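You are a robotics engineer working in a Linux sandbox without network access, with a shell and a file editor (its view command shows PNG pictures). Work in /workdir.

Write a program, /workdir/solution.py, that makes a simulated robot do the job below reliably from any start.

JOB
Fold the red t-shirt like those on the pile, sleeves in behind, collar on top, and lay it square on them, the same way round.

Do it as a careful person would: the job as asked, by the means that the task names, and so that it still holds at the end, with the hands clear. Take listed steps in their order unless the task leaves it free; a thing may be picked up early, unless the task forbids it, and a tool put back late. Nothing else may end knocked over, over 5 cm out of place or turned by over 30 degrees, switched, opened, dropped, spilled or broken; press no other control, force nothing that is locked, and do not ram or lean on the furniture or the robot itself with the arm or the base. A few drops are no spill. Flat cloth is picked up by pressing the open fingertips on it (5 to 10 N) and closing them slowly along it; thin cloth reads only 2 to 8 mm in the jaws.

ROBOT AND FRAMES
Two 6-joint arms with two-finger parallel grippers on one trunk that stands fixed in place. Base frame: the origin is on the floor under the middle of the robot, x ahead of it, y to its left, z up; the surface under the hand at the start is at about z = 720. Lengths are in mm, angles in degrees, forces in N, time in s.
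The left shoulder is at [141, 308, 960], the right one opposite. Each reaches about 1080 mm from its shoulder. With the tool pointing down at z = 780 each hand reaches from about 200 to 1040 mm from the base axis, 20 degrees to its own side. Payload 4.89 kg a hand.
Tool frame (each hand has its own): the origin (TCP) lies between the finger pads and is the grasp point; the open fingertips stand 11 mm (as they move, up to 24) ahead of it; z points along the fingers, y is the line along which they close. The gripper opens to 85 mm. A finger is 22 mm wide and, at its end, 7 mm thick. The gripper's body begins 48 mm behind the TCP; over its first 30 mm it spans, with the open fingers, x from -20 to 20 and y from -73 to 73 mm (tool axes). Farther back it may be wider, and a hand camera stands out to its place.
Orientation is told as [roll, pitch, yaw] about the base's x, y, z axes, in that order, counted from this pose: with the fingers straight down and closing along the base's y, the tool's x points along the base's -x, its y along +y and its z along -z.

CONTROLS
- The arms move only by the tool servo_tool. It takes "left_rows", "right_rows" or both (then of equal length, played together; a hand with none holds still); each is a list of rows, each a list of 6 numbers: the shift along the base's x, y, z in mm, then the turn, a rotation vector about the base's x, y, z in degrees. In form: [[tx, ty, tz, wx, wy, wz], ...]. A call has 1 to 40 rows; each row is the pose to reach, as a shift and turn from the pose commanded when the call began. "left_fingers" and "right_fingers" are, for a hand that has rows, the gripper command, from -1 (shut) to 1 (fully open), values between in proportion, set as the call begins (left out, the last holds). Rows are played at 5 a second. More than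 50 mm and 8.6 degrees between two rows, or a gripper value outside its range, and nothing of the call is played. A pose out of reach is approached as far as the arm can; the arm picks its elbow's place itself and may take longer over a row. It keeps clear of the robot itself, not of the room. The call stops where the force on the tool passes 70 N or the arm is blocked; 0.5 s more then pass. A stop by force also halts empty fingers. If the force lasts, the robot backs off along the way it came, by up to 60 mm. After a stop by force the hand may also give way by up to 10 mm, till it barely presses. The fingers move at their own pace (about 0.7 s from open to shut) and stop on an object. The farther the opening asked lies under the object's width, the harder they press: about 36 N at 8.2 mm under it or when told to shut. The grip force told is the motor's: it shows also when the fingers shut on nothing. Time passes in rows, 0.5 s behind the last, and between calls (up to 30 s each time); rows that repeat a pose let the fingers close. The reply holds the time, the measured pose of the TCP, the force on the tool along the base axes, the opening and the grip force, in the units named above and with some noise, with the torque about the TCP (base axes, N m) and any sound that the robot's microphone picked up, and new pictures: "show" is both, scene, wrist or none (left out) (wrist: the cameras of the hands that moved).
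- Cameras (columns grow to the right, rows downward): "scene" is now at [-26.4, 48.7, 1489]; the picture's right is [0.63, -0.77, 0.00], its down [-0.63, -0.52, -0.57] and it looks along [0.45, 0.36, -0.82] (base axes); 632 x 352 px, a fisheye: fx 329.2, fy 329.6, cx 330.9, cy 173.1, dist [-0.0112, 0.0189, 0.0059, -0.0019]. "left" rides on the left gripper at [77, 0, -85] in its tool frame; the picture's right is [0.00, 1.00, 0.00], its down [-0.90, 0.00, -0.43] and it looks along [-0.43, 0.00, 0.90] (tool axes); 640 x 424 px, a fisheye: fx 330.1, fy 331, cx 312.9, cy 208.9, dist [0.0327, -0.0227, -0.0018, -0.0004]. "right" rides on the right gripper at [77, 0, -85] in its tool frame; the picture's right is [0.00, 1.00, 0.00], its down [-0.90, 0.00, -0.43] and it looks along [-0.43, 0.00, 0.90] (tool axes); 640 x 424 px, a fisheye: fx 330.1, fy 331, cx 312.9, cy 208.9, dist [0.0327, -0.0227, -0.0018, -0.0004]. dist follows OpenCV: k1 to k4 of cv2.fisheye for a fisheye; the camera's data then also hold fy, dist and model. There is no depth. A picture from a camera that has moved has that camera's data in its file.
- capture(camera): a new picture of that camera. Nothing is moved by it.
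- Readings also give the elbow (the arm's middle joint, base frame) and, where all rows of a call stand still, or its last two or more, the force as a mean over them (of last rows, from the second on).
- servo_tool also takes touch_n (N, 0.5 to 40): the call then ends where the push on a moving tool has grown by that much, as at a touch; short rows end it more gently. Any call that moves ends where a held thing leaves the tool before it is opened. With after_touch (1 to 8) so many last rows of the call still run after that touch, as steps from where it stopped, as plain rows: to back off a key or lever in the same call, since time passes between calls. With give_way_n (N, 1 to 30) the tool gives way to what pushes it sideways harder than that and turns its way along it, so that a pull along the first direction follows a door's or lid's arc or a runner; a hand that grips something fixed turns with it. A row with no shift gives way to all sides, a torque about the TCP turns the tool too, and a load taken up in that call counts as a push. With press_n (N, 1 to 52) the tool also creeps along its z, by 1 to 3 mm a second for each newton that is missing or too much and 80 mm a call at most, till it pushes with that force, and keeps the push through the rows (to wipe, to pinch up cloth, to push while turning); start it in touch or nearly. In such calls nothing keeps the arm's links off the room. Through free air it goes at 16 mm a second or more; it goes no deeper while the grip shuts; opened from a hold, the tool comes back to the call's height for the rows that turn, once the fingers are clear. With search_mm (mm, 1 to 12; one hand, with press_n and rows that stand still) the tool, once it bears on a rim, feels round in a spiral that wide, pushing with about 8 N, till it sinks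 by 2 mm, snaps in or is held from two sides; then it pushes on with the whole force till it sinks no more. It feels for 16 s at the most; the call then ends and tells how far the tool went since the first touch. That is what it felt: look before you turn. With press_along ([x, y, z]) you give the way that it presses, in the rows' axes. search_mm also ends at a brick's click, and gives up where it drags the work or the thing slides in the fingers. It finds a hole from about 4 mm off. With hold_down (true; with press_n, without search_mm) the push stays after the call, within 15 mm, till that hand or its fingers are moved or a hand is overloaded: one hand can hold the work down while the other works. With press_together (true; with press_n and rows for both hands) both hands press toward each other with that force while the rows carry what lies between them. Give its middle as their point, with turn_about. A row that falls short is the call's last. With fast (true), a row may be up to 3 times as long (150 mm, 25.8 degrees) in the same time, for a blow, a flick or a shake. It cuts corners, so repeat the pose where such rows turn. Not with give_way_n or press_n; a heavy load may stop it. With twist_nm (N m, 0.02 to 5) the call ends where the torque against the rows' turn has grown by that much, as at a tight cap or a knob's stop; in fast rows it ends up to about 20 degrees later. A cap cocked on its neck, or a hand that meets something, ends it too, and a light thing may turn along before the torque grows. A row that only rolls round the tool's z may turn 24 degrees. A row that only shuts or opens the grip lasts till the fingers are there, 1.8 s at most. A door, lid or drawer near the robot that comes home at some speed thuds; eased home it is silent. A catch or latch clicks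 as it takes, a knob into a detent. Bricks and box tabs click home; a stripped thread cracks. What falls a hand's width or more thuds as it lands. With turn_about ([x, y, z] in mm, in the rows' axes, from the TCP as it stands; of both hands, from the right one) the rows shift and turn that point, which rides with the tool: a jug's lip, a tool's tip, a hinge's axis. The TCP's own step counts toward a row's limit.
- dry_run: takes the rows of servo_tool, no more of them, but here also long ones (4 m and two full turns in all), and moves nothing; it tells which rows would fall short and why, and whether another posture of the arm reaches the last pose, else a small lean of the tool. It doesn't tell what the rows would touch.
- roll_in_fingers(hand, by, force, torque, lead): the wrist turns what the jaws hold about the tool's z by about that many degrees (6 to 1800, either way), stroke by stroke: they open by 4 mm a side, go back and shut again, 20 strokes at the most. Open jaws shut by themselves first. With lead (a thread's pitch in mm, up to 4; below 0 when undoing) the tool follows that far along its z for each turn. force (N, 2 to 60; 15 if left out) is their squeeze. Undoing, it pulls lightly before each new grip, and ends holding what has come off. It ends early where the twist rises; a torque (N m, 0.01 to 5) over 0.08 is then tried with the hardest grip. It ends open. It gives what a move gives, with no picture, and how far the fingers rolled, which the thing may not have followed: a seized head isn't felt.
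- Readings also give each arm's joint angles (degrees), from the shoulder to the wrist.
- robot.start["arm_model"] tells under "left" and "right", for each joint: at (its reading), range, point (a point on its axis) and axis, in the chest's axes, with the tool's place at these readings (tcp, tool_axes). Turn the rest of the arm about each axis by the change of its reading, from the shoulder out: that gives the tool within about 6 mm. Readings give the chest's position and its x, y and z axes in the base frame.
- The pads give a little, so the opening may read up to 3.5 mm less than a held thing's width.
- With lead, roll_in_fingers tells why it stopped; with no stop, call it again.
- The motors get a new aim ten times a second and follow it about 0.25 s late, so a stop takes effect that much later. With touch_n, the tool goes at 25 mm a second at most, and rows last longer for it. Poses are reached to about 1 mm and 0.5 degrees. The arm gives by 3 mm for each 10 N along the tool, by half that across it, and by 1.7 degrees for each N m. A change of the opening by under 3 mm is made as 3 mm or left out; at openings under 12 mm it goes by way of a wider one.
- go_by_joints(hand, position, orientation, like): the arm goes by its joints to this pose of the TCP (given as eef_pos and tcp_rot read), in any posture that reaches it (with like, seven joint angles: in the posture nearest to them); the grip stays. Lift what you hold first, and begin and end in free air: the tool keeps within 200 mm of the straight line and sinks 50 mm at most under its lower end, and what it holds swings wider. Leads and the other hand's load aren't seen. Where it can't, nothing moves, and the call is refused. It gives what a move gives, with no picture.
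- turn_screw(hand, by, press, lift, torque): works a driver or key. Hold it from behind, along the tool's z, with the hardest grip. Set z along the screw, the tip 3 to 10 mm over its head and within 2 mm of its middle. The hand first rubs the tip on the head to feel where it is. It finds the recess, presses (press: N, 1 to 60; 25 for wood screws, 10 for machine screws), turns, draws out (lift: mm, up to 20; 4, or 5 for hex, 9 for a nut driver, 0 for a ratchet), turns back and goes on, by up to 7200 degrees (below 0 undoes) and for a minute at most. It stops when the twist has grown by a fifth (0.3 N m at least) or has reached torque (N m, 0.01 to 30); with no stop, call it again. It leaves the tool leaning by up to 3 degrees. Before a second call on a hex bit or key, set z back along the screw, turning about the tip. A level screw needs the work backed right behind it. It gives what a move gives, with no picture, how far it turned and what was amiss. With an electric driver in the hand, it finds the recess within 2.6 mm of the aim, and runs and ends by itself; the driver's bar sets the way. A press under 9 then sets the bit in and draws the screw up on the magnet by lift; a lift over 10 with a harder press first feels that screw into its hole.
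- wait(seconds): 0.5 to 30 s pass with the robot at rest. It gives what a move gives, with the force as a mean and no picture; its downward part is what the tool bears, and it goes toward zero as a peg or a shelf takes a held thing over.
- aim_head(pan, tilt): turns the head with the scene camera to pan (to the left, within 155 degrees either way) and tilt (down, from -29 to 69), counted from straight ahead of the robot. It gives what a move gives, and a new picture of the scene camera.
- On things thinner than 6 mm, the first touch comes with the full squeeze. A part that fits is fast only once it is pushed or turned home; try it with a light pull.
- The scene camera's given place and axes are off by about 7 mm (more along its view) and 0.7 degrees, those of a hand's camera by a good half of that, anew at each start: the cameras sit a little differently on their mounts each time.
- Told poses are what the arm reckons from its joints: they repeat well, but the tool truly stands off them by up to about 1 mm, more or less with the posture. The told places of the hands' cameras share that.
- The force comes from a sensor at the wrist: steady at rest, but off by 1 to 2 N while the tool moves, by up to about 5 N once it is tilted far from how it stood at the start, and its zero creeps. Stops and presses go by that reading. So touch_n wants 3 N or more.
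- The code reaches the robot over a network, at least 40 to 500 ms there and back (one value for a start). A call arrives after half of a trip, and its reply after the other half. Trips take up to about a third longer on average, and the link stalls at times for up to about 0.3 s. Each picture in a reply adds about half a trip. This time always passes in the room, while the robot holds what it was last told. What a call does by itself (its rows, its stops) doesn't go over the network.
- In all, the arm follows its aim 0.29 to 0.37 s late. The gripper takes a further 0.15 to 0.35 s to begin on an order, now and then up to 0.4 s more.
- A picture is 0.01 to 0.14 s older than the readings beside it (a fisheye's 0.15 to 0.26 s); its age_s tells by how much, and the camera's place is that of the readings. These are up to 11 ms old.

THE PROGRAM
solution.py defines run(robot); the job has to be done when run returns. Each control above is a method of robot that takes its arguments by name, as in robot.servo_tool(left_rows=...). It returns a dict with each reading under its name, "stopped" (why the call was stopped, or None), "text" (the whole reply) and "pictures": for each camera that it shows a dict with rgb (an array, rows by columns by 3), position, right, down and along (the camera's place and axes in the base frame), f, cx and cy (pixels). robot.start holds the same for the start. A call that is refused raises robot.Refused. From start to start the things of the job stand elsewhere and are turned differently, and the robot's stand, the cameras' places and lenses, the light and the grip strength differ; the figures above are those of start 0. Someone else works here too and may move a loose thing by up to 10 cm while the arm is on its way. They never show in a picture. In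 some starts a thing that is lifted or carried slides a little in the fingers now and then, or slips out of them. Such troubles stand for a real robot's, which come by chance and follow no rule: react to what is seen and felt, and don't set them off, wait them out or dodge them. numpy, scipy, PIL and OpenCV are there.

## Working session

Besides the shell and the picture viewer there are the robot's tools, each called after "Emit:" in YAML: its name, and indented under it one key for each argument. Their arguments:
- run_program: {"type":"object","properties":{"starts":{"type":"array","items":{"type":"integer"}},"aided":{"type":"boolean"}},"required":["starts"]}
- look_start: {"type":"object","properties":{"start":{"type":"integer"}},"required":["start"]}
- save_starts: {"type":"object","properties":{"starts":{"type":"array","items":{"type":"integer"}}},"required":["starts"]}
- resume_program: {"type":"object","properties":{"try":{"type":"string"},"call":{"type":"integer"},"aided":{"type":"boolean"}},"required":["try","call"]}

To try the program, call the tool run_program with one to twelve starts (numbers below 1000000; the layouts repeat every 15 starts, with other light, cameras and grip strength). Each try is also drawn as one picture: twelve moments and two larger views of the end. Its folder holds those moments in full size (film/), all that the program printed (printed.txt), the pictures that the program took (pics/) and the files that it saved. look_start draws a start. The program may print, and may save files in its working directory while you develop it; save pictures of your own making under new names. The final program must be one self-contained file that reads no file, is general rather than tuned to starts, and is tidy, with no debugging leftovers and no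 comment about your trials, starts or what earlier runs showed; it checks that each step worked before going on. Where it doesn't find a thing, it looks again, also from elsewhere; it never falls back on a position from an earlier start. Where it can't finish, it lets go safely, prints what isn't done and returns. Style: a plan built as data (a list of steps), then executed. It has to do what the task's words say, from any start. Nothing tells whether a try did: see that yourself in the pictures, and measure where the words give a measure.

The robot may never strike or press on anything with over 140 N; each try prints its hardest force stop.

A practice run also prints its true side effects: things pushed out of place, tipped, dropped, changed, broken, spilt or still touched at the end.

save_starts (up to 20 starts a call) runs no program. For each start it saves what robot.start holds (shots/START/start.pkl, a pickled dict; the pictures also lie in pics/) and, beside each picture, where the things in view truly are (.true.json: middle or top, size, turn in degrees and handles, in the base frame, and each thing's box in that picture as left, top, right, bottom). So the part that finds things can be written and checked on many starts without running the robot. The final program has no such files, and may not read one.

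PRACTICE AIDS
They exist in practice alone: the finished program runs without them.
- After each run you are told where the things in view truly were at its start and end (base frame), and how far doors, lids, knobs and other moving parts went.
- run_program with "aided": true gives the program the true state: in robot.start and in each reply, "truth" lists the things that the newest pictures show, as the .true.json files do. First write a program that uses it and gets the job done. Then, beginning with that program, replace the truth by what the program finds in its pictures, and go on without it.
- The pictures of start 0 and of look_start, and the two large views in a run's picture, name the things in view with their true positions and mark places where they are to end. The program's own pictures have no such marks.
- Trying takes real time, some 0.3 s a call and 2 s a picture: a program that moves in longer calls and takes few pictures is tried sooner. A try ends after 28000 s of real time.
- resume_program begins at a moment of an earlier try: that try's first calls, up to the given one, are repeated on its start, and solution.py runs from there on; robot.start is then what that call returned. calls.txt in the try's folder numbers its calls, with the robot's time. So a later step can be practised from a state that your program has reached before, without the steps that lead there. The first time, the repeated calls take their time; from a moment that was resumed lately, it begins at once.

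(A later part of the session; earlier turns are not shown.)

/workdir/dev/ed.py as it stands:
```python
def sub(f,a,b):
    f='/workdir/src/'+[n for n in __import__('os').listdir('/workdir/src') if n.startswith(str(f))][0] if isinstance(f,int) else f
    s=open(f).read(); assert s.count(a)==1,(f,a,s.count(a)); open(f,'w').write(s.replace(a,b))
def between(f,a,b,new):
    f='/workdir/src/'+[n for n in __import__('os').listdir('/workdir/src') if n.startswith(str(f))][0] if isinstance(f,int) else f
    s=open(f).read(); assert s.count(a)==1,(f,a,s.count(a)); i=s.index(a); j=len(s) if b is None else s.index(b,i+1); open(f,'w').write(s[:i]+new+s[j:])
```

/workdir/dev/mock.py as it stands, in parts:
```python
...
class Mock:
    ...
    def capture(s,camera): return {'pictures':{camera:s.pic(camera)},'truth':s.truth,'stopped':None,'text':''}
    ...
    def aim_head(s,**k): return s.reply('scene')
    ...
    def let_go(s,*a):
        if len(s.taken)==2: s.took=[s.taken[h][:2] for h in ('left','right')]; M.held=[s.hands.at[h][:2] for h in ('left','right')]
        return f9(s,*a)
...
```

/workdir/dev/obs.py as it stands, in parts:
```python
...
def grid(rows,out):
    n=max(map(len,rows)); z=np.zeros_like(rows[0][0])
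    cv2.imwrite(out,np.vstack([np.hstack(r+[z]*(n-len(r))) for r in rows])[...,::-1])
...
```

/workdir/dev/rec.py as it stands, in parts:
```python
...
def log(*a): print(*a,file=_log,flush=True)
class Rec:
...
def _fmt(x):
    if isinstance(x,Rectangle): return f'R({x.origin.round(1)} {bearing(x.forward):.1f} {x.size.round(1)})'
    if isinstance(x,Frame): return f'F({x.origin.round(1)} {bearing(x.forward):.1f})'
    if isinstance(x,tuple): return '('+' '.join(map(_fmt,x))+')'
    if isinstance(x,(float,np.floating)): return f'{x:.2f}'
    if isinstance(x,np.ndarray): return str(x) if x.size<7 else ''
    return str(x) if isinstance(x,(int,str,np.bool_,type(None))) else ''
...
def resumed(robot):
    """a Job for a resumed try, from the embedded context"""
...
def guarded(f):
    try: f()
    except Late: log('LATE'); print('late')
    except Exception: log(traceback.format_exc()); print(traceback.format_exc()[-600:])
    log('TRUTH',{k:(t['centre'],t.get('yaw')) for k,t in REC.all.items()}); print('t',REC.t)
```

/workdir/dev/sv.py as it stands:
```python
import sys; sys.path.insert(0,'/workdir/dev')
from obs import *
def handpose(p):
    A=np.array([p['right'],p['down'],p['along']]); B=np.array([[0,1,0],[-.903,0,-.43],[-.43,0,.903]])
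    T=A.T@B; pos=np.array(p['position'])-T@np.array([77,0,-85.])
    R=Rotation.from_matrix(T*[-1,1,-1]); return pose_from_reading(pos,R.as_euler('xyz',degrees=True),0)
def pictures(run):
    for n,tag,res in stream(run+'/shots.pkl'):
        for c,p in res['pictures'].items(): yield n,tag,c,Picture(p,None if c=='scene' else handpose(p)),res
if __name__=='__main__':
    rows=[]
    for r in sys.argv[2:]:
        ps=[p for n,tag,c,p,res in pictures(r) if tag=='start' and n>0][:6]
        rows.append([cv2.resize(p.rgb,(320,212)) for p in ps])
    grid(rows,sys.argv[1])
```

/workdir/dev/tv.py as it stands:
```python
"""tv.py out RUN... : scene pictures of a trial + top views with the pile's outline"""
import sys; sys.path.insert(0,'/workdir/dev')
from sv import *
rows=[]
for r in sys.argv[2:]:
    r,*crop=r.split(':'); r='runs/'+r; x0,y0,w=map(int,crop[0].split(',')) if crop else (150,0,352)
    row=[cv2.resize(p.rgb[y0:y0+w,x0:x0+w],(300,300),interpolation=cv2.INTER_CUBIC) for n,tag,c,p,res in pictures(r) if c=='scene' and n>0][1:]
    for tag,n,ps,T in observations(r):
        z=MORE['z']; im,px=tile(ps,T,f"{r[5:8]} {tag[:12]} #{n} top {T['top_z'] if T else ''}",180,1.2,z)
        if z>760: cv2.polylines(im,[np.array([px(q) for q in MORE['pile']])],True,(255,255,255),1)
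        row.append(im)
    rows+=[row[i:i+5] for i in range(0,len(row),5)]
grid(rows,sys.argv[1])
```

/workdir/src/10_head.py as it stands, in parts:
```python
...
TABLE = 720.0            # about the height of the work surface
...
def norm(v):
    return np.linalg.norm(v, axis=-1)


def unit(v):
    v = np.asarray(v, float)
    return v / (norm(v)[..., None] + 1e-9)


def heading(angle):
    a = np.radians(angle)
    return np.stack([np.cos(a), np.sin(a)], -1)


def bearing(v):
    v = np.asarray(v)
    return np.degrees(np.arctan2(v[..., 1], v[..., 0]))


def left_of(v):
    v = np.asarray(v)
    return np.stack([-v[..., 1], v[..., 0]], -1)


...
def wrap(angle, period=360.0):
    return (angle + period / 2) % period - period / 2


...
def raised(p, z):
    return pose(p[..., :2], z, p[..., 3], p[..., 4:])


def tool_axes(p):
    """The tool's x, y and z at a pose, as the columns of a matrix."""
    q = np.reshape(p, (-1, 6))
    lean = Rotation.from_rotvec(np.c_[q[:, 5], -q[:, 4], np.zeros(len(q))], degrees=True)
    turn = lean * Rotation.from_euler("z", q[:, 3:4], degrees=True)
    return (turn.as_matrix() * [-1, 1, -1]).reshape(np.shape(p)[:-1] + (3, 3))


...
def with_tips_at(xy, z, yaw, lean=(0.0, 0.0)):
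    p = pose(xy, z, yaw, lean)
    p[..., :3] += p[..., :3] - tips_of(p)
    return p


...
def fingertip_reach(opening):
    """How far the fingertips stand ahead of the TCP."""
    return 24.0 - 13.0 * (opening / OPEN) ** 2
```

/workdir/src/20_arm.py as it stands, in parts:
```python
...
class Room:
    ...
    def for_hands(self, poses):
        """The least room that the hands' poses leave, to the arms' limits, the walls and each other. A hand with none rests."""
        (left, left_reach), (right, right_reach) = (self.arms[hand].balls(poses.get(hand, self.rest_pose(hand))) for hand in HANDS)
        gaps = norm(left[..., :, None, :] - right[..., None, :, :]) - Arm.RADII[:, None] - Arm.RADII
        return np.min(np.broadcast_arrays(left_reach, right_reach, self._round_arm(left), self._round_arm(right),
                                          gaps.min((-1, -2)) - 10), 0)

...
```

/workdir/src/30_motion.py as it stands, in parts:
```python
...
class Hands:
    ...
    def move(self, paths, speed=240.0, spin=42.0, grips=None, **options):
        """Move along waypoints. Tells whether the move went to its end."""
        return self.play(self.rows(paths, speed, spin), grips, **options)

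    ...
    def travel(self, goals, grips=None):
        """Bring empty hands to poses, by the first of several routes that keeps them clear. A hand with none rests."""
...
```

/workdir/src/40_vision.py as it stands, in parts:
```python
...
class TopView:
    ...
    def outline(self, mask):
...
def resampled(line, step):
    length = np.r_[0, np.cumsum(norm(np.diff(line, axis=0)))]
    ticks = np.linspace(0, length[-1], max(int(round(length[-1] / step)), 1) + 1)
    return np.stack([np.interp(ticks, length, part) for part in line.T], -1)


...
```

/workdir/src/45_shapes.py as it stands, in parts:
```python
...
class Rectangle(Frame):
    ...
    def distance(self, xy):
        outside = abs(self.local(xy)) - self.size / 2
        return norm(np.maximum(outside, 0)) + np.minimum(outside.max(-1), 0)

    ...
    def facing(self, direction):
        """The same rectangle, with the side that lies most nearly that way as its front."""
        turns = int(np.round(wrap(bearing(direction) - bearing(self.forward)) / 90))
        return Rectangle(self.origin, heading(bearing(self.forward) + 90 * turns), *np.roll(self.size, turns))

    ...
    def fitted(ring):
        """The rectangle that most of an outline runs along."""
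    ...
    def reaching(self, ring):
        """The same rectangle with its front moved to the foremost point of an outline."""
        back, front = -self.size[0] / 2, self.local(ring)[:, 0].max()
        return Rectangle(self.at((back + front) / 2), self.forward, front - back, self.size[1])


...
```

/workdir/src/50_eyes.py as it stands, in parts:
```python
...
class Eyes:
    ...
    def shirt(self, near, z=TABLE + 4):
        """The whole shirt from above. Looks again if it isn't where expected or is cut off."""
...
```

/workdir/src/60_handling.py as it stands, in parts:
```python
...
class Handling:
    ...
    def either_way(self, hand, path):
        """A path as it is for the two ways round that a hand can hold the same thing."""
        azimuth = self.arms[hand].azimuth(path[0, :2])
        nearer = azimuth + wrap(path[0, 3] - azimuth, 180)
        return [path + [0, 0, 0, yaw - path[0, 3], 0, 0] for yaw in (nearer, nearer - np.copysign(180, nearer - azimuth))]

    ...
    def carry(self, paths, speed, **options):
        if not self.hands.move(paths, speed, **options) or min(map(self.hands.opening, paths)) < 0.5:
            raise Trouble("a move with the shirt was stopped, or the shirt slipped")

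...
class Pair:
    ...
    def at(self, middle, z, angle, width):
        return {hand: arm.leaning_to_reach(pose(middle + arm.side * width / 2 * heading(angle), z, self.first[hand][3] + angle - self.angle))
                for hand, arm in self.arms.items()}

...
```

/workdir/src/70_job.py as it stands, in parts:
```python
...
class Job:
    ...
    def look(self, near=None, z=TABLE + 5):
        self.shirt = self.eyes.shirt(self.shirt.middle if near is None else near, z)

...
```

View /workdir/view/a.png

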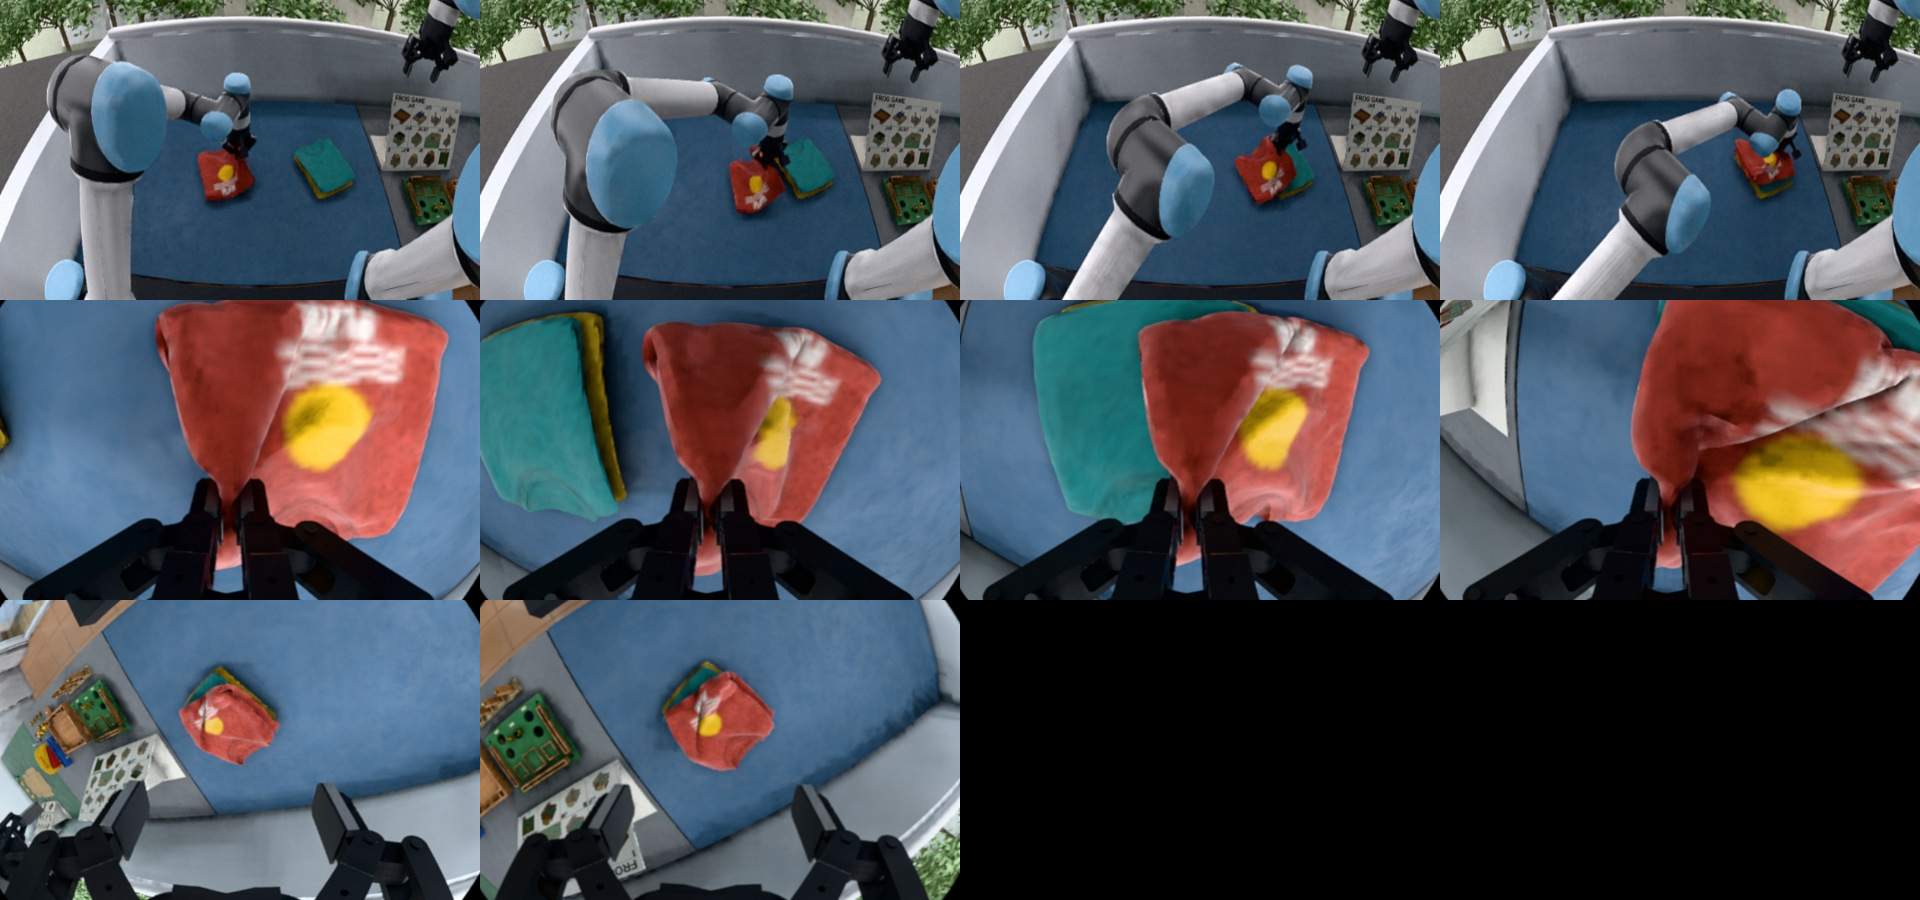

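```bash
cd /workdir && cat > dev/y2.py <<'E'
VAR=dict(inset=22,opening=70,lean=15,h=30,tilt=25,end=22,rest=22,along=0,edge='side',run=260,show='scene')
def run(robot):
    robot=Rec(robot); J,c=resumed(robot); VAR.update(c['var']); guarded(lambda:trial(robot,J,c))
def trial(robot,J,c):
    V=VAR; P=J.room.pile; P.size=np.array([229.,189]); H=J.handling; hands=J.hands; J.eyes.has_moved=lambda *a:False
    J.look(np.array(c['near']),z=736); ring=J.shirt.outline.ring
    K=Rectangle.fitted(ring).facing(heading(V.get('fw',10))).reaching(ring); log('packet',_fmt(K))
    way=(lambda R:R.facing(left_of(R.forward))) if V['edge']=='side' else (lambda R:R)
    K,G=way(K),way(P); half=G.size[0]/2          # forward = from the held edge into the packet
    grip=K.at(V['inset']-K.size[0]/2,V['along']); end=G.at(V['end']-half,V['along'])
    s=np.linspace(0,1,9)[:,None]; a,d=grip-20*K.forward,G.at(half+V.get('straight',60),V['along']); k=norm(d-a)/3; b,cc=a-k*K.forward,d+k*G.forward
    curve=(1-s)**3*a+3*s*(1-s)**2*b+3*s*s*(1-s)*cc+s**3*d
    line=np.vstack([grip,curve,np.linspace(d,end,6)[1:]]); back=-unit(np.gradient(line,axis=0)); back[0]=K.forward; back[-6:]=G.forward
    z=np.r_[TABLE+8,np.linspace(TABLE+35,762+V['h'],9),[762+V['h']]*4,762+V['rest']]
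    lean=np.r_[V['lean'],[V['tilt']]*(len(line)-1)][:,None]*back
    path=with_tips_at(line,z,np.degrees(np.unwrap(np.radians(bearing(back))))+90,lean)
    h='right'; path=max(H.either_way(h,path),key=lambda p:J.room.for_hands({h:p}).min()); log('room',J.room.for_hands({h:path}).round()); log(path)
    robot.aim_head(pan=-10,tilt=50)
    ax=tool_axes(path[0])[:,2]; p0=path[0].copy(); p0[:3]+=(24-fingertip_reach(V['opening']))*ax*[1,1,0]
    hands.travel({h:raised(p0,810)},grips={h:V['opening']}); hands.move({h:[raised(p0,768)]})
    hands.move({h:[raised(p0,730)]},speed=25,touch_n=V.get('touch',7),show='wrist'); H.taken={h:raised(hands.at[h],hands.at[h][2]+V.get('up',2))}
    hands.move({h:[H.taken[h]]},grips={h:0.},show='wrist')
    n=len(path)
    for a,b in ((1,5),(5,10),(10,12),(12,n)): H.carry({h:path[a:b]},V.get('speed',110),spin=35,show='both')
    H.let_go(-G.forward,30)
    J.look(P.origin,z=780); robot.capture(camera='scene')
E
cat >> dev/tv.py <<'E'
rows=[]
for r in sys.argv[2:]:
    row=[cv2.resize(p.rgb,(400,265)) for n,tag,c,p,res in pictures('runs/'+r.split(':')[0]) if c!='scene' and n>4 and 'left_eef_pos' in res]
    rows+=[row[i:i+4] for i in range(0,len(row),4)]
if rows:
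    grid(rows,'/tmp/w.png'); a,b=cv2.imread(sys.argv[1]),cv2.imread('/tmp/w.png'); w=max(a.shape[1],b.shape[1])
    cv2.imwrite(sys.argv[1],np.vstack([np.pad(x,((0,0),(0,w-x.shape[1]),(0,0))) for x in (a,b)]))
E
python3 dev/build.py dev/y2.py 012_start13:16
```

```text
(no output)
```

Emit:
resume_program:
  try: "012_start13"
  call: 131
  aided: true

```text
start 13: the program ran to its end; ended at 293 s after 18 calls; force stops 0; side effects: none; picture: runs/017_start13/film.png
truly, at the start (base frame, mm): red t-shirt middle [600.0, 145.0, 746.0], its own corners (two of the hem, then the upper outer ends) [[619.0, 140.0, 721.0], [578.0, 193.0, 721.0], [551.0, 226.0, 725.0], [675.0, 80.0, 721.0]], the middle of its top edge [585.0, 259.0, 721.0], 24% lying open; folded teal t-shirt middle [605.0, -297.0, 751.0], turned -66.0 degrees; folded yellow t-shirt middle [602.0, -296.0, 730.0], turned -68.0 degrees
truly, at the end (base frame, mm): red t-shirt middle [599.0, -296.0, 776.0], its own corners (two of the hem, then the upper outer ends) [[664.0, -203.0, 766.0], [688.0, -332.0, 772.0], [661.0, -272.0, 768.0], [625.0, -302.0, 766.0]], the middle of its top edge [703.0, -250.0, 763.0], 29% lying open
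t 291.8
```

```bash
cd /workdir && r=$(ls runs | tail -1) && python3 dev/tv.py view/a.png $r; grep -v '^CTX\|^context\|^TRUTH' runs/$r/log.txt | cut -c1-260
```

```text
#1 [1] t=264.3 n=0 seconds=0.5 
#2 [3] t=265.8 n=3 left=1.0 right=1.0  |l 509 203 1219.9 r -12 6 11 F -0 -0 -1 w85.2 |r 537 -8 1220.0 r 12 4 11 F 0 0 0 w85.2
OBS start 4 [575. 113.] area 44900.0 print 6416.0 {'centre': [568.0, 109.0, 733.0], 'top_z': 753.0, 'own_corners': [[649.0, 182.0, 724.0], [653.0, 62.0, 725.0], [638.0, 132.0, 726.0], [598.0, 97.0, 725.0]], 'lies_open': 0.31, 'neck': [677.0, 152.0, 722.0]}
packet R([579.5 107.5] 14.3 [229.5 204.5])
room [127. 127. 127. 127. 127. 127. 127. 127. 117. 110.  76.  43.   9. -25. -59.]
[[ 600.8   23.7  751.2   14.3   -3.7   14.5]
 [ 605.5    0.3  776.8    7.6   -3.3   24.8]
 [ 603.1  -21.1  781.4   -9.2    4.    24.7]
 [ 592.9  -41.4  786.   -25.5   10.8   22.6]
 [ 579.   -61.7  790.6  -33.5   13.8   20.9]
 [ 563.7  -82.3  795.3  -35.5   14.5   20.4]
 [ 549.7 -103.2  799.9  -32.1   13.3   21.2]
 [ 539.9 -124.6  804.5  -22.     9.4   23.2]
 [ 538.1 -145.7  809.1   -2.2    1.    25. ]
 [ 546.3 -165.1  813.8   24.   -10.2   22.8]
 [ 564.8 -206.6  813.8   24.   -10.2   22.8]
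 [ 583.2 -248.1  813.8   24.   -10.2   22.8]
 [ 601.7 -289.5  813.8   24.   -10.2   22.8]
 [ 620.1 -331.   813.8   24.   -10.2   22.8]
 [ 638.6 -372.5  805.8   24.   -10.2   22.8]]
#5 [11] t=267.6 n=0 pan=-10 tilt=50 
#6 [14] t=270.4 n=7 right=0.65  |l 484 491 1219.6 r -0 -0 10 F -0 -0 -1 w85.2 |r 601 26 810.1 r 15 -0 14 F 0 -0 -0 w70.3
#7 [15] t=271.3 n=1   |r 600 26 767.9 r 15 -0 14 F -0 -1 -0 w70.3
#8 [26] t=273.3 n=8 touch_n=7 show=wrist touch |r 600 26 745.7 r 15 -0 14 F 0 0 2 w70.3
#9 [39] t=274.9 n=1 show=wrist right=-1.0  |r 601 26 749.8 r 15 -0 14 F 0 0 4 w7.7
#10 [65] t=277.5 n=9 show=both  |r 580 -61 790.9 r 25 -0 -34 F 0 1 -1 w6.0
#11 [95] t=280.8 n=12 show=both  |r 546 -165 813.8 r 25 0 24 F 0 -0 -1 w6.0
#12 [114] t=282.7 n=5 show=both  |r 583 -248 813.5 r 25 0 24 F -0 1 -0 w6.0
#13 [140] t=284.9 n=7 show=both  |r 638 -372 805.2 r 25 0 24 F -0 0 -0 w6.0
#14 [162] t=288.2 n=9 right=-0.29  |r 655 -409 895.1 r 25 0 24 F 0 0 -1 w30.0
#15 [165] t=291.8 n=10 left=1.0 right=1.0  |l 500 -60 1219.9 r -17 -8 -25 F -1 -0 -1 w85.2 |r 516 -367 1219.6 r 12 6 -26 F 0 -0 -0 w85.2
OBS start 17 [ 605. -286.] area 38876.0 print 4312.0 {'centre': [599.0, -296.0, 776.0], 'top_z': 809.0, 'own_corners': [[664.0, -203.0, 766.0], [688.0, -332.0, 772.0], [661.0, -272.0, 768.0], [625.0, -302.0, 766.0]], 'lies_open': 0.29, 'neck': [703.0, -250.0, 
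```

View /workdir/view/a.png

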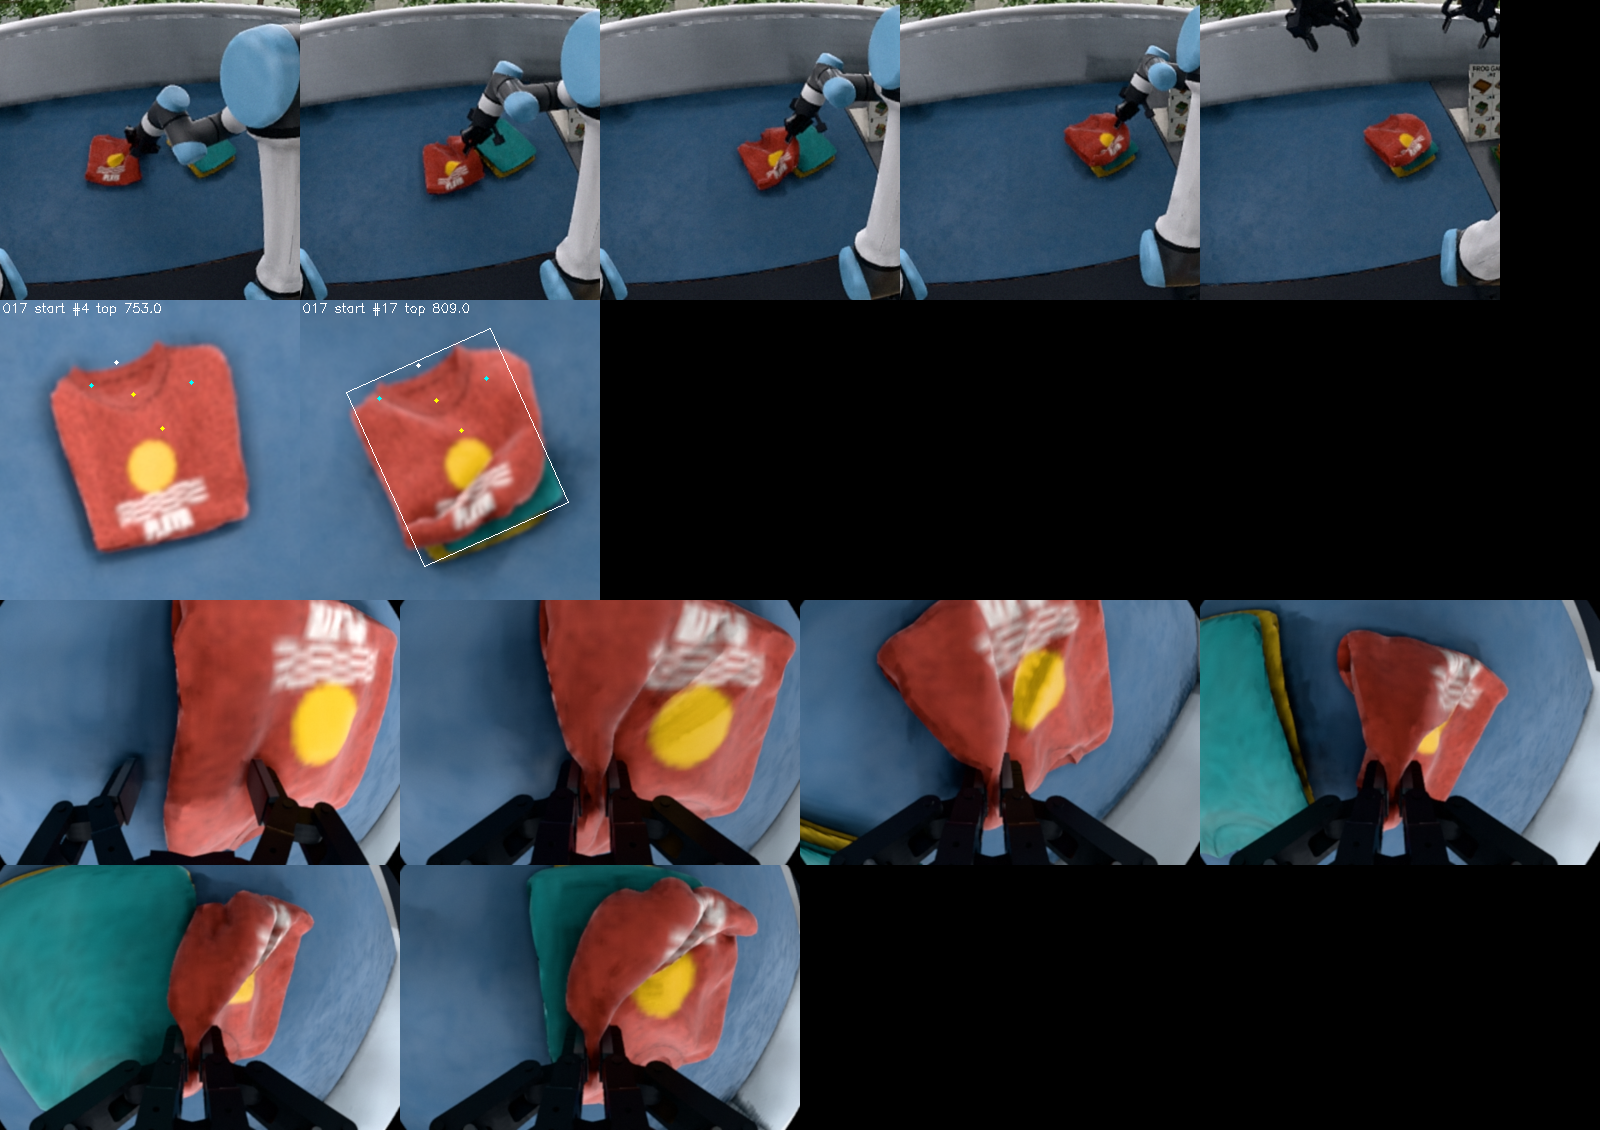

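```bash
cd /workdir && python3 - <<'E'
import sys; sys.path.insert(0,'dev')
from ed import *
sub('dev/y2.py',"z=np.r_[TABLE+8,np.linspace(TABLE+35,762+V['h'],9),[762+V['h']]*4,762+V['rest']]",
"line=np.vstack([line[:10],np.linspace(d,end,9)[1:]]); back=np.vstack([back[:10],[G.forward]*8]); togo=np.r_[np.cumsum(norm(np.diff(line,axis=0))[::-1])[::-1],0]\n    z=np.interp(togo,*V.get('prof',([0,30,130,180,260],[784,787,842,842,755]))); z[0]=TABLE+8")
sub('dev/y2.py',"((1,5),(5,10),(10,12),(12,n))","((1,10),(10,13),(13,15),(15,n))")
sub('dev/y2.py',"V.get('straight',60)","V.get('straight',40)")
E
python3 dev/build.py dev/y2.py 012_start13:16
```

```text
(no output)
```

Emit:
resume_program:
  try: "012_start13"
  call: 131
  aided: true

```text
start 13: the program ran to its end; ended at 292 s after 18 calls; force stops 0; side effects: none; picture: runs/018_start13/film.png
truly, at the start (base frame, mm): red t-shirt middle [600.0, 145.0, 746.0], its own corners (two of the hem, then the upper outer ends) [[619.0, 140.0, 721.0], [578.0, 193.0, 721.0], [551.0, 226.0, 725.0], [675.0, 80.0, 721.0]], the middle of its top edge [585.0, 259.0, 721.0], 24% lying open; folded teal t-shirt middle [605.0, -297.0, 751.0], turned -66.0 degrees; folded yellow t-shirt middle [602.0, -296.0, 730.0], turned -68.0 degrees
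truly, at the end (base frame, mm): red t-shirt middle [599.0, -298.0, 776.0], its own corners (two of the hem, then the upper outer ends) [[664.0, -206.0, 766.0], [688.0, -332.0, 774.0], [663.0, -274.0, 768.0], [624.0, -302.0, 766.0]], the middle of its top edge [702.0, -253.0, 763.0], 30% lying open
t 290.9
```

```bash
cd /workdir && r=$(ls runs | tail -1) && python3 dev/tv.py view/a.png $r; grep '^#\|^OBS' runs/$r/log.txt | cut -c1-260 | tail -9
```

```text
#8 [27] t=273.5 n=8 touch_n=7 show=wrist touch |r 601 26 745.6 r 15 -0 14 F 0 0 2 w70.3
#9 [44] t=275.1 n=1 show=wrist right=-1.0  |r 601 27 749.4 r 15 -0 14 F 0 0 3 w7.2
#10 [98] t=279.7 n=19 show=both  |r 555 -183 834.0 r 25 0 24 F 0 0 -1 w6.5
#11 [123] t=281.6 n=5 show=both  |r 586 -254 863.2 r 25 0 24 F -0 0 -1 w6.5
#12 [143] t=283.0 n=3 show=both  |r 607 -302 834.9 r 25 0 24 F -0 0 -1 w6.5
#13 [166] t=284.7 n=4 show=both  |r 638 -372 805.1 r 25 0 24 F -0 1 -0 w6.5
#14 [190] t=288.0 n=9 right=-0.29  |r 655 -409 895.8 r 25 0 24 F -0 -0 -1 w30.5
#15 [193] t=290.9 n=10 left=1.0 right=1.0  |l 500 -60 1220.2 r -17 -8 -25 F -1 -0 -1 w85.2 |r 516 -367 1219.9 r 12 6 -26 F 0 -0 -0 w84.7
OBS start 17 [ 604. -291.] area 40000.0 print 5372.0 {'centre': [599.0, -298.0, 776.0], 'top_z': 809.0, 'own_corners': [[664.0, -206.0, 766.0], [688.0, -332.0, 774.0], [663.0, -274.0, 768.0], [624.0, -302.0, 766.0]], 'lies_open': 0.3, 'neck': [702.0, -253.0, 7
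```

View /workdir/view/a.png

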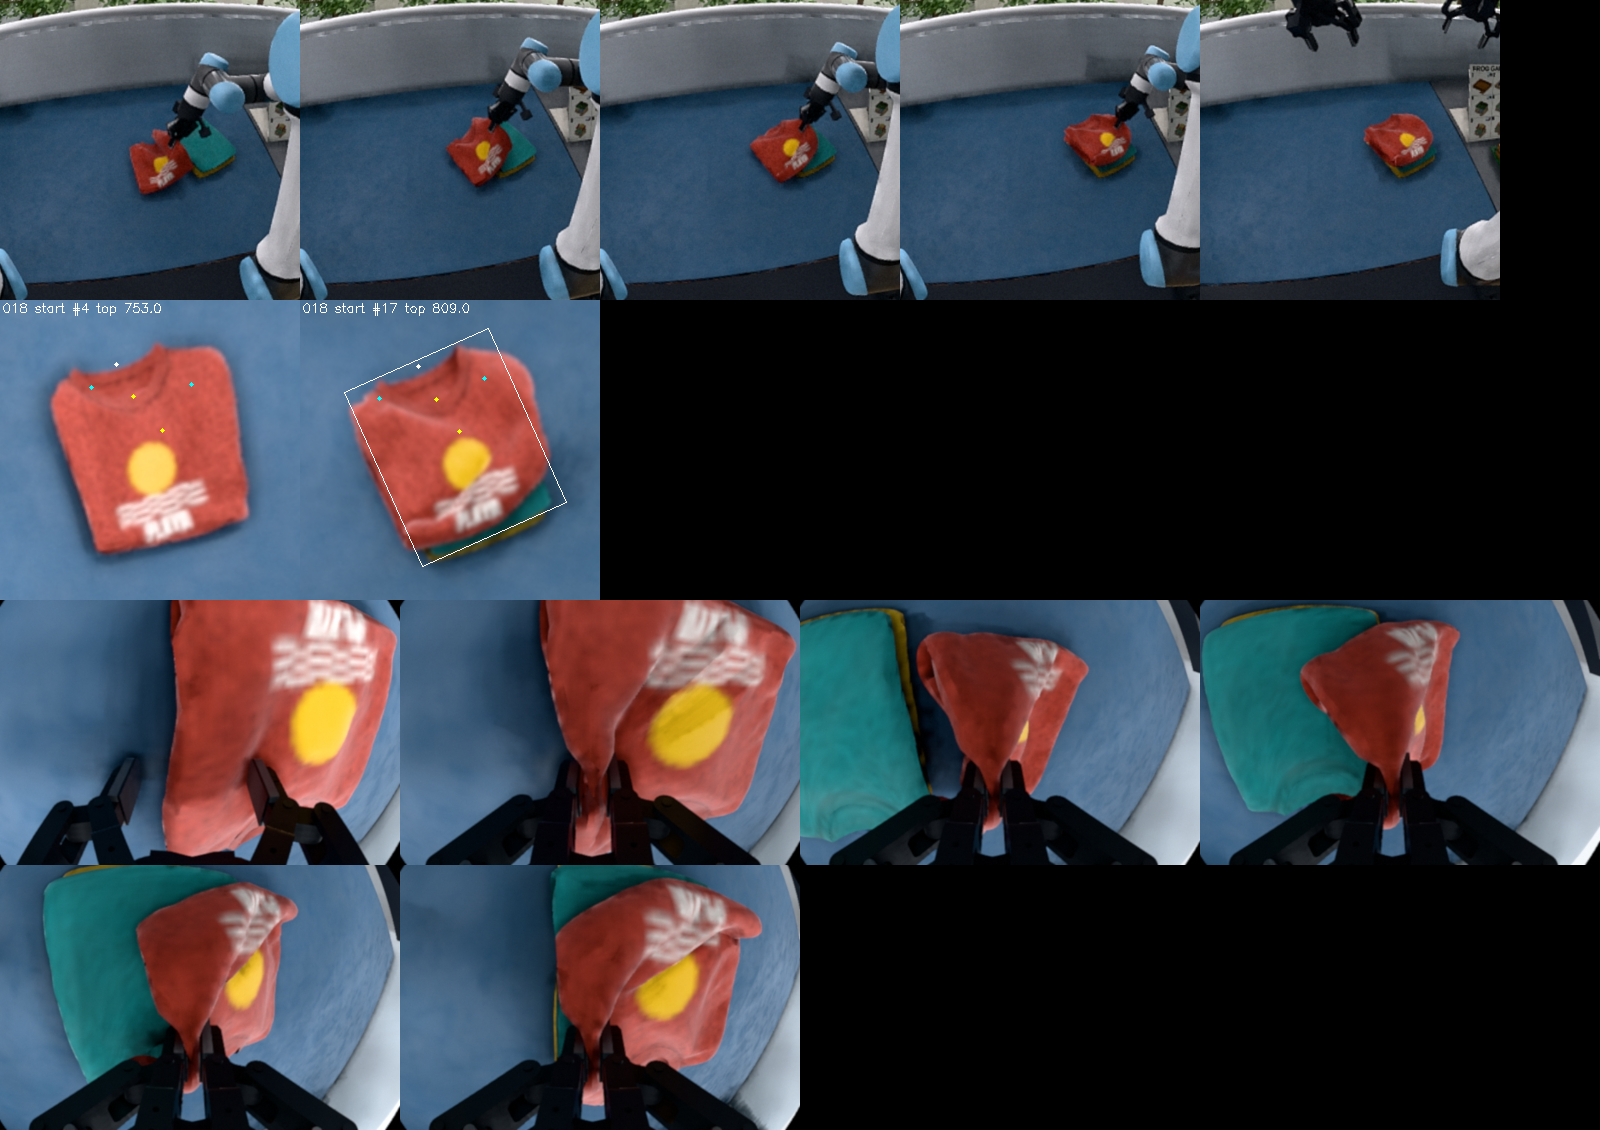

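```bash
cd /workdir && cat > dev/y2.py <<'E'
VAR=dict(inset=22,opening=70,lean=15,tilt=25,end=22,along=-60,straight=300,prof=([0,30,150,200,330],[784,787,812,812,752]))
def run(robot):
    robot=Rec(robot); J,c=resumed(robot); VAR.update(c['var']); guarded(lambda:trial(robot,J,c))
def trial(robot,J,c):
    V=VAR; P=J.room.pile; P.size=np.array([229.,189]); H=J.handling; hands=J.hands; J.eyes.has_moved=lambda *a:False
    J.look(np.array(c['near']),z=736); ring=J.shirt.outline.ring
    K=Rectangle.fitted(ring).facing(heading(V.get('fw',10))).reaching(ring); log('packet',_fmt(K))
    grip=K.at(V['along'],V['inset']-K.size[1]/2); u0=unit(K.origin-grip); off=wrap(bearing(u0)-bearing(K.forward))
    end=P.at(V['along'],V['end']-K.size[1]/2); u1=heading(bearing(P.forward)+off)
    s=np.linspace(0,1,9)[:,None]; a,d=grip-10*u0,end+V['straight']*u1; k=norm(d-a)/3; b,cc=a-k*u0*V.get('k0',.3),d+k*u1
    curve=(1-s)**3*a+3*s*(1-s)**2*b+3*s*s*(1-s)*cc+s**3*d
    line=resampled(np.vstack([grip,curve,end]),8.); tail=grip+V.get('L',150)*u0; back=[]
    for q in line: back.append(unit(tail-q)); tail=q+V.get('L',150)*back[-1]
    line,back=line[::-4][::-1],np.array(back)[::-4][::-1]; line[0]=grip; back[0]=u0; log('end heading error',wrap(bearing(back[-1])-bearing(u1)))
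    togo=np.r_[np.cumsum(norm(np.diff(line,axis=0))[::-1])[::-1],0]; z=np.interp(togo,*V['prof']); z[0]=TABLE+8
    ang=np.degrees(np.unwrap(np.radians(bearing(back))))-off
    lean=V['tilt']*back; lean[0]=V['lean']*left_of(K.forward)
    path=with_tips_at(line,z,ang,lean)
    h='right'; path=max(H.either_way(h,path),key=lambda p:J.room.for_hands({h:p}).min()); log('room',J.room.for_hands({h:path}).round()); log(path)
    robot.aim_head(pan=-10,tilt=50)
    ax=tool_axes(path[0])[:,2]; p0=path[0].copy(); p0[:3]+=(24-fingertip_reach(V['opening']))*ax*[1,1,0]
    hands.travel({h:raised(p0,810)},grips={h:V['opening']}); hands.move({h:[raised(p0,768)]})
    hands.move({h:[raised(p0,730)]},speed=25,touch_n=V.get('touch',7),show='wrist'); H.taken={h:raised(hands.at[h],hands.at[h][2]+V.get('up',2))}
    hands.move({h:[H.taken[h]]},grips={h:0.},show='wrist')
    n=len(path)
    for a,b in ((1,n-8),(n-8,n-5),(n-5,n-3),(n-3,n)): H.carry({h:path[a:b]},V.get('speed',110),spin=35,show='both')
    H.let_go(-left_of(P.forward),30)
    J.look(P.origin,z=780); robot.capture(camera='scene')
E
python3 dev/build.py dev/y2.py 012_start13:16:along=-70
```

```text
(no output)
```

Emit:
resume_program:
  try: "012_start13"
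  call: 131
  aided: true

```text
start 13: the program ran to its end; ended at 290 s after 18 calls; force stops 0; side effects: none; picture: runs/019_start13/film.png
truly, at the start (base frame, mm): red t-shirt middle [600.0, 145.0, 746.0], its own corners (two of the hem, then the upper outer ends) [[619.0, 140.0, 721.0], [578.0, 193.0, 721.0], [551.0, 226.0, 725.0], [675.0, 80.0, 721.0]], the middle of its top edge [585.0, 259.0, 721.0], 24% lying open; folded teal t-shirt middle [605.0, -297.0, 751.0], turned -66.0 degrees; folded yellow t-shirt middle [602.0, -296.0, 730.0], turned -68.0 degrees
truly, at the end (base frame, mm): red t-shirt middle [590.0, -304.0, 774.0], its own corners (two of the hem, then the upper outer ends) [[645.0, -197.0, 766.0], [684.0, -314.0, 768.0], [651.0, -269.0, 774.0], [621.0, -298.0, 771.0]], the middle of its top edge [685.0, -245.0, 763.0], 31% lying open
t 289.6
```

```bash
cd /workdir && r=$(ls runs | tail -1) && python3 dev/tv.py view/a.png $r; grep '^#\|^OBS\|^end' runs/$r/log.txt | cut -c1-260 | tail -13
```

```text
end heading error 5.261642053988737
#5 [9] t=267.6 n=0 pan=-10 tilt=50 
#6 [13] t=270.3 n=7 right=0.65  |l 485 491 1219.9 r -0 -0 10 F -0 -0 -1 w85.2 |r 533 9 810.2 r 15 0 15 F 0 -0 0 w70.3
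#7 [14] t=271.3 n=1   |r 533 9 768.7 r 15 0 15 F -0 0 0 w70.3
#8 [27] t=273.4 n=8 touch_n=7 show=wrist touch |r 534 8 745.7 r 15 -0 15 F 0 -0 2 w70.3
#9 [42] t=274.9 n=1 show=wrist right=-1.0  |r 534 10 750.2 r 15 -0 15 F 0 2 5 w5.3
#10 [77] t=278.4 n=13 show=both  |r 651 -163 807.2 r 19 -16 49 F -0 0 -1 w4.8
#11 [94] t=280.2 n=5 show=both  |r 620 -256 834.2 r 19 -16 36 F 0 0 -1 w4.8
#12 [110] t=281.7 n=3 show=both  |r 600 -316 822.1 r 19 -16 31 F 0 0 -0 w4.8
#13 [125] t=283.6 n=5 show=both  |r 571 -408 806.1 r 19 -16 27 F 0 1 -0 w4.8
#14 [143] t=286.7 n=9 right=-0.29  |r 588 -444 895.5 r 20 -16 26 F -0 -1 -1 w30.0
#15 [145] t=289.6 n=10 left=1.0 right=1.0  |l 500 -59 1220.2 r -17 -8 -25 F -1 -0 -1 w85.2 |r 515 -367 1219.9 r 11 6 -25 F 1 -0 0 w85.2
OBS start 17 [ 589. -303.] area 41704.0 print 5940.0 {'centre': [590.0, -304.0, 774.0], 'top_z': 799.0, 'own_corners': [[645.0, -197.0, 766.0], [684.0, -314.0, 768.0], [651.0, -269.0, 774.0], [621.0, -298.0, 771.0]], 'lies_open': 0.31, 'neck': [685.0, -245.0, 
```

View /workdir/view/a.png

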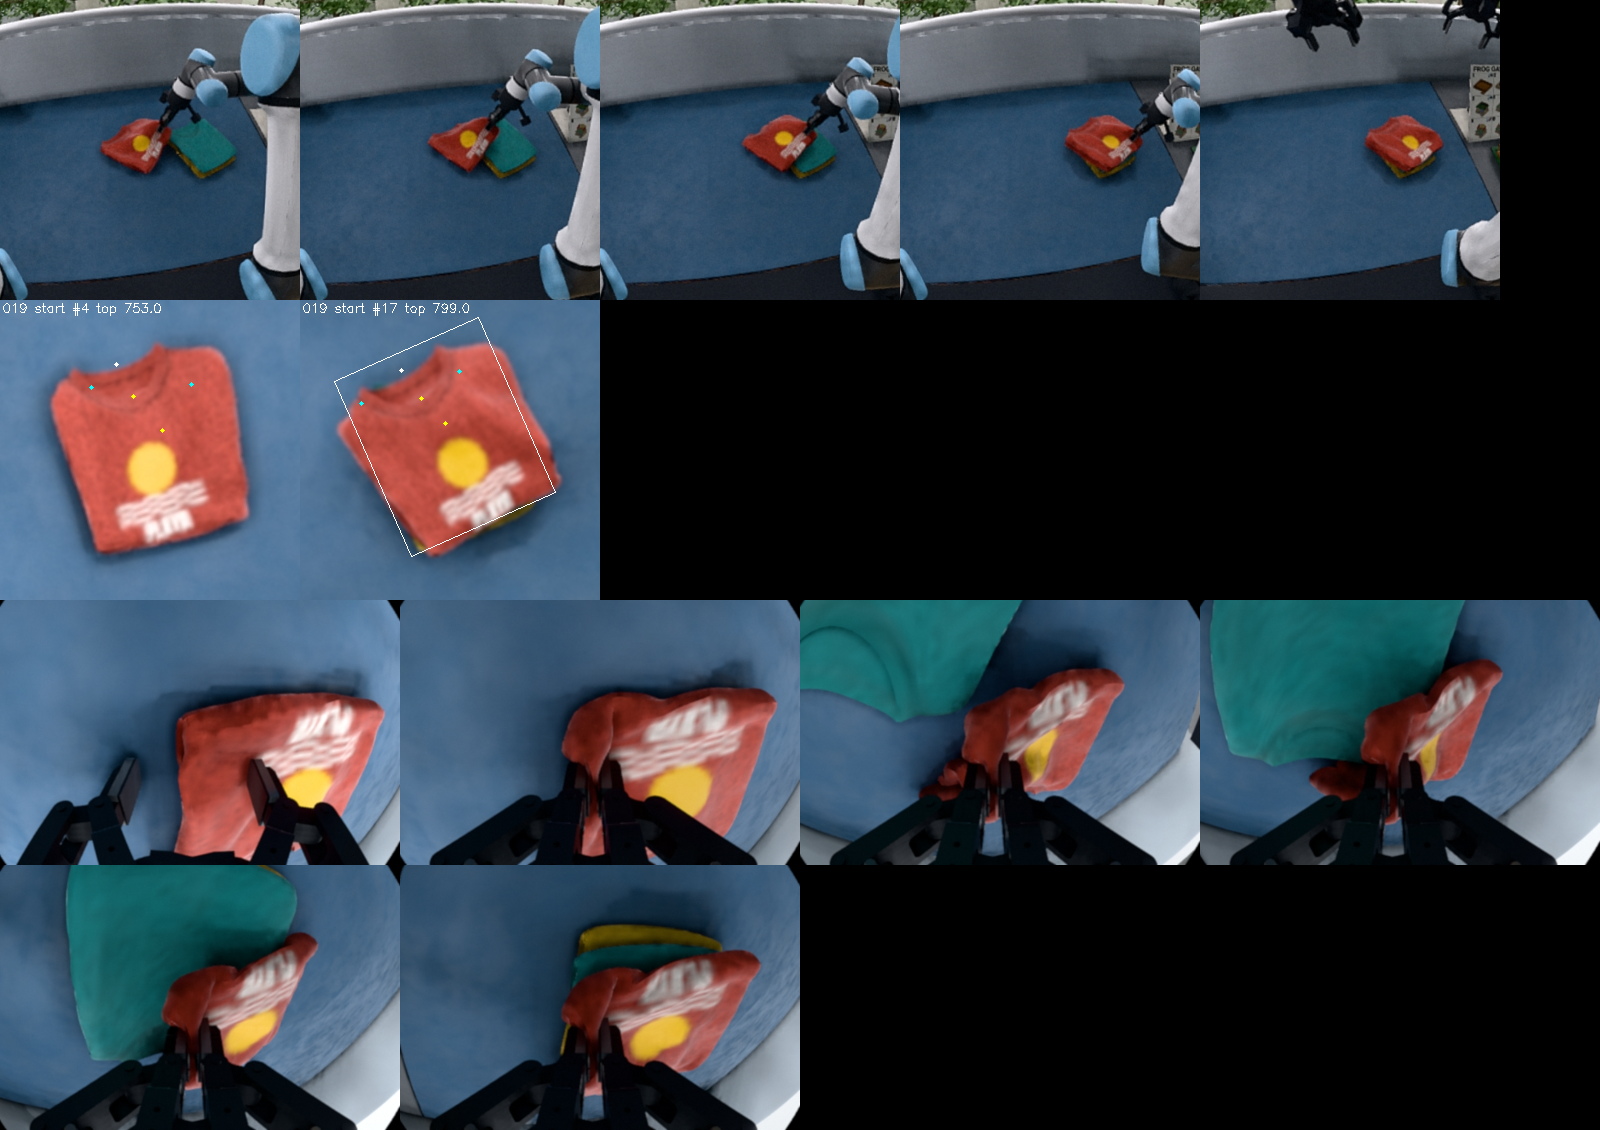

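```bash
cd /workdir && python3 - <<'E'
import sys; sys.path.insert(0,'dev')
from ed import *
between('dev/y2.py',"    s=np.linspace(0,1,9)[:,None]; a,d=","    togo=","""    L=V.get('L',150); s=np.linspace(0,1,15)[:,None]; a,d=grip+L*u0,end+L*u1; k=norm(d-a); b,cc=a-k*u0*V.get('k0',.33),d+k*u1*V.get('k1',.45)
    curve=(1-s)**3*a+3*s*(1-s)**2*b+3*s*s*(1-s)*cc+s**3*d; back=-unit((1-s)**2*(b-a)+2*s*(1-s)*(cc-b)+s*s*(d-cc)); line=curve-L*back
""")
sub('dev/y2.py',"z=np.interp(togo,*V['prof']); z[0]=TABLE+8","z=np.minimum(np.interp(P.distance(line),[0,30,130],[812,812,752]),np.interp(togo,[0,30,150],[784,787,812])); z[0]=TABLE+8")
E
python3 dev/build.py dev/y2.py 012_start13:16:along=55,k0=.25,k1=.4
```

```text
(no output)
```

Emit:
resume_program:
  try: "012_start13"
  call: 131
  aided: true

```text
start 13: the program ran to its end; ended at 293 s after 18 calls; force stops 0; side effects: none; picture: runs/020_start13/film.png
truly, at the start (base frame, mm): red t-shirt middle [600.0, 145.0, 746.0], its own corners (two of the hem, then the upper outer ends) [[619.0, 140.0, 721.0], [578.0, 193.0, 721.0], [551.0, 226.0, 725.0], [675.0, 80.0, 721.0]], the middle of its top edge [585.0, 259.0, 721.0], 24% lying open; folded teal t-shirt middle [605.0, -297.0, 751.0], turned -66.0 degrees; folded yellow t-shirt middle [602.0, -296.0, 730.0], turned -68.0 degrees
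truly, at the end (base frame, mm): red t-shirt middle [575.0, -332.0, 771.0], its own corners (two of the hem, then the upper outer ends) [[589.0, -245.0, 763.0], [682.0, -342.0, 767.0], [648.0, -287.0, 764.0], [588.0, -333.0, 766.0]], the middle of its top edge [650.0, -284.0, 763.0], 29% lying open
t 291.9
```

```bash
cd /workdir && python3 dev/build.py dev/y2.py 012_start13:16:along=-45
```

```text
(no output)
```

Emit:
resume_program:
  try: "012_start13"
  call: 131
  aided: true

```text
start 13: the program ran to its end; ended at 290 s after 18 calls; force stops 0; side effects: none; picture: runs/021_start13/film.png
truly, at the start (base frame, mm): red t-shirt middle [600.0, 145.0, 746.0], its own corners (two of the hem, then the upper outer ends) [[619.0, 140.0, 721.0], [578.0, 193.0, 721.0], [551.0, 226.0, 725.0], [675.0, 80.0, 721.0]], the middle of its top edge [585.0, 259.0, 721.0], 24% lying open; folded teal t-shirt middle [605.0, -297.0, 751.0], turned -66.0 degrees; folded yellow t-shirt middle [602.0, -296.0, 730.0], turned -68.0 degrees
truly, at the end (base frame, mm): red t-shirt middle [607.0, -310.0, 775.0], its own corners (two of the hem, then the upper outer ends) [[677.0, -212.0, 766.0], [691.0, -340.0, 771.0], [674.0, -291.0, 770.0], [637.0, -308.0, 767.0]], the middle of its top edge [712.0, -268.0, 763.0], 30% lying open
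t 289.3
```

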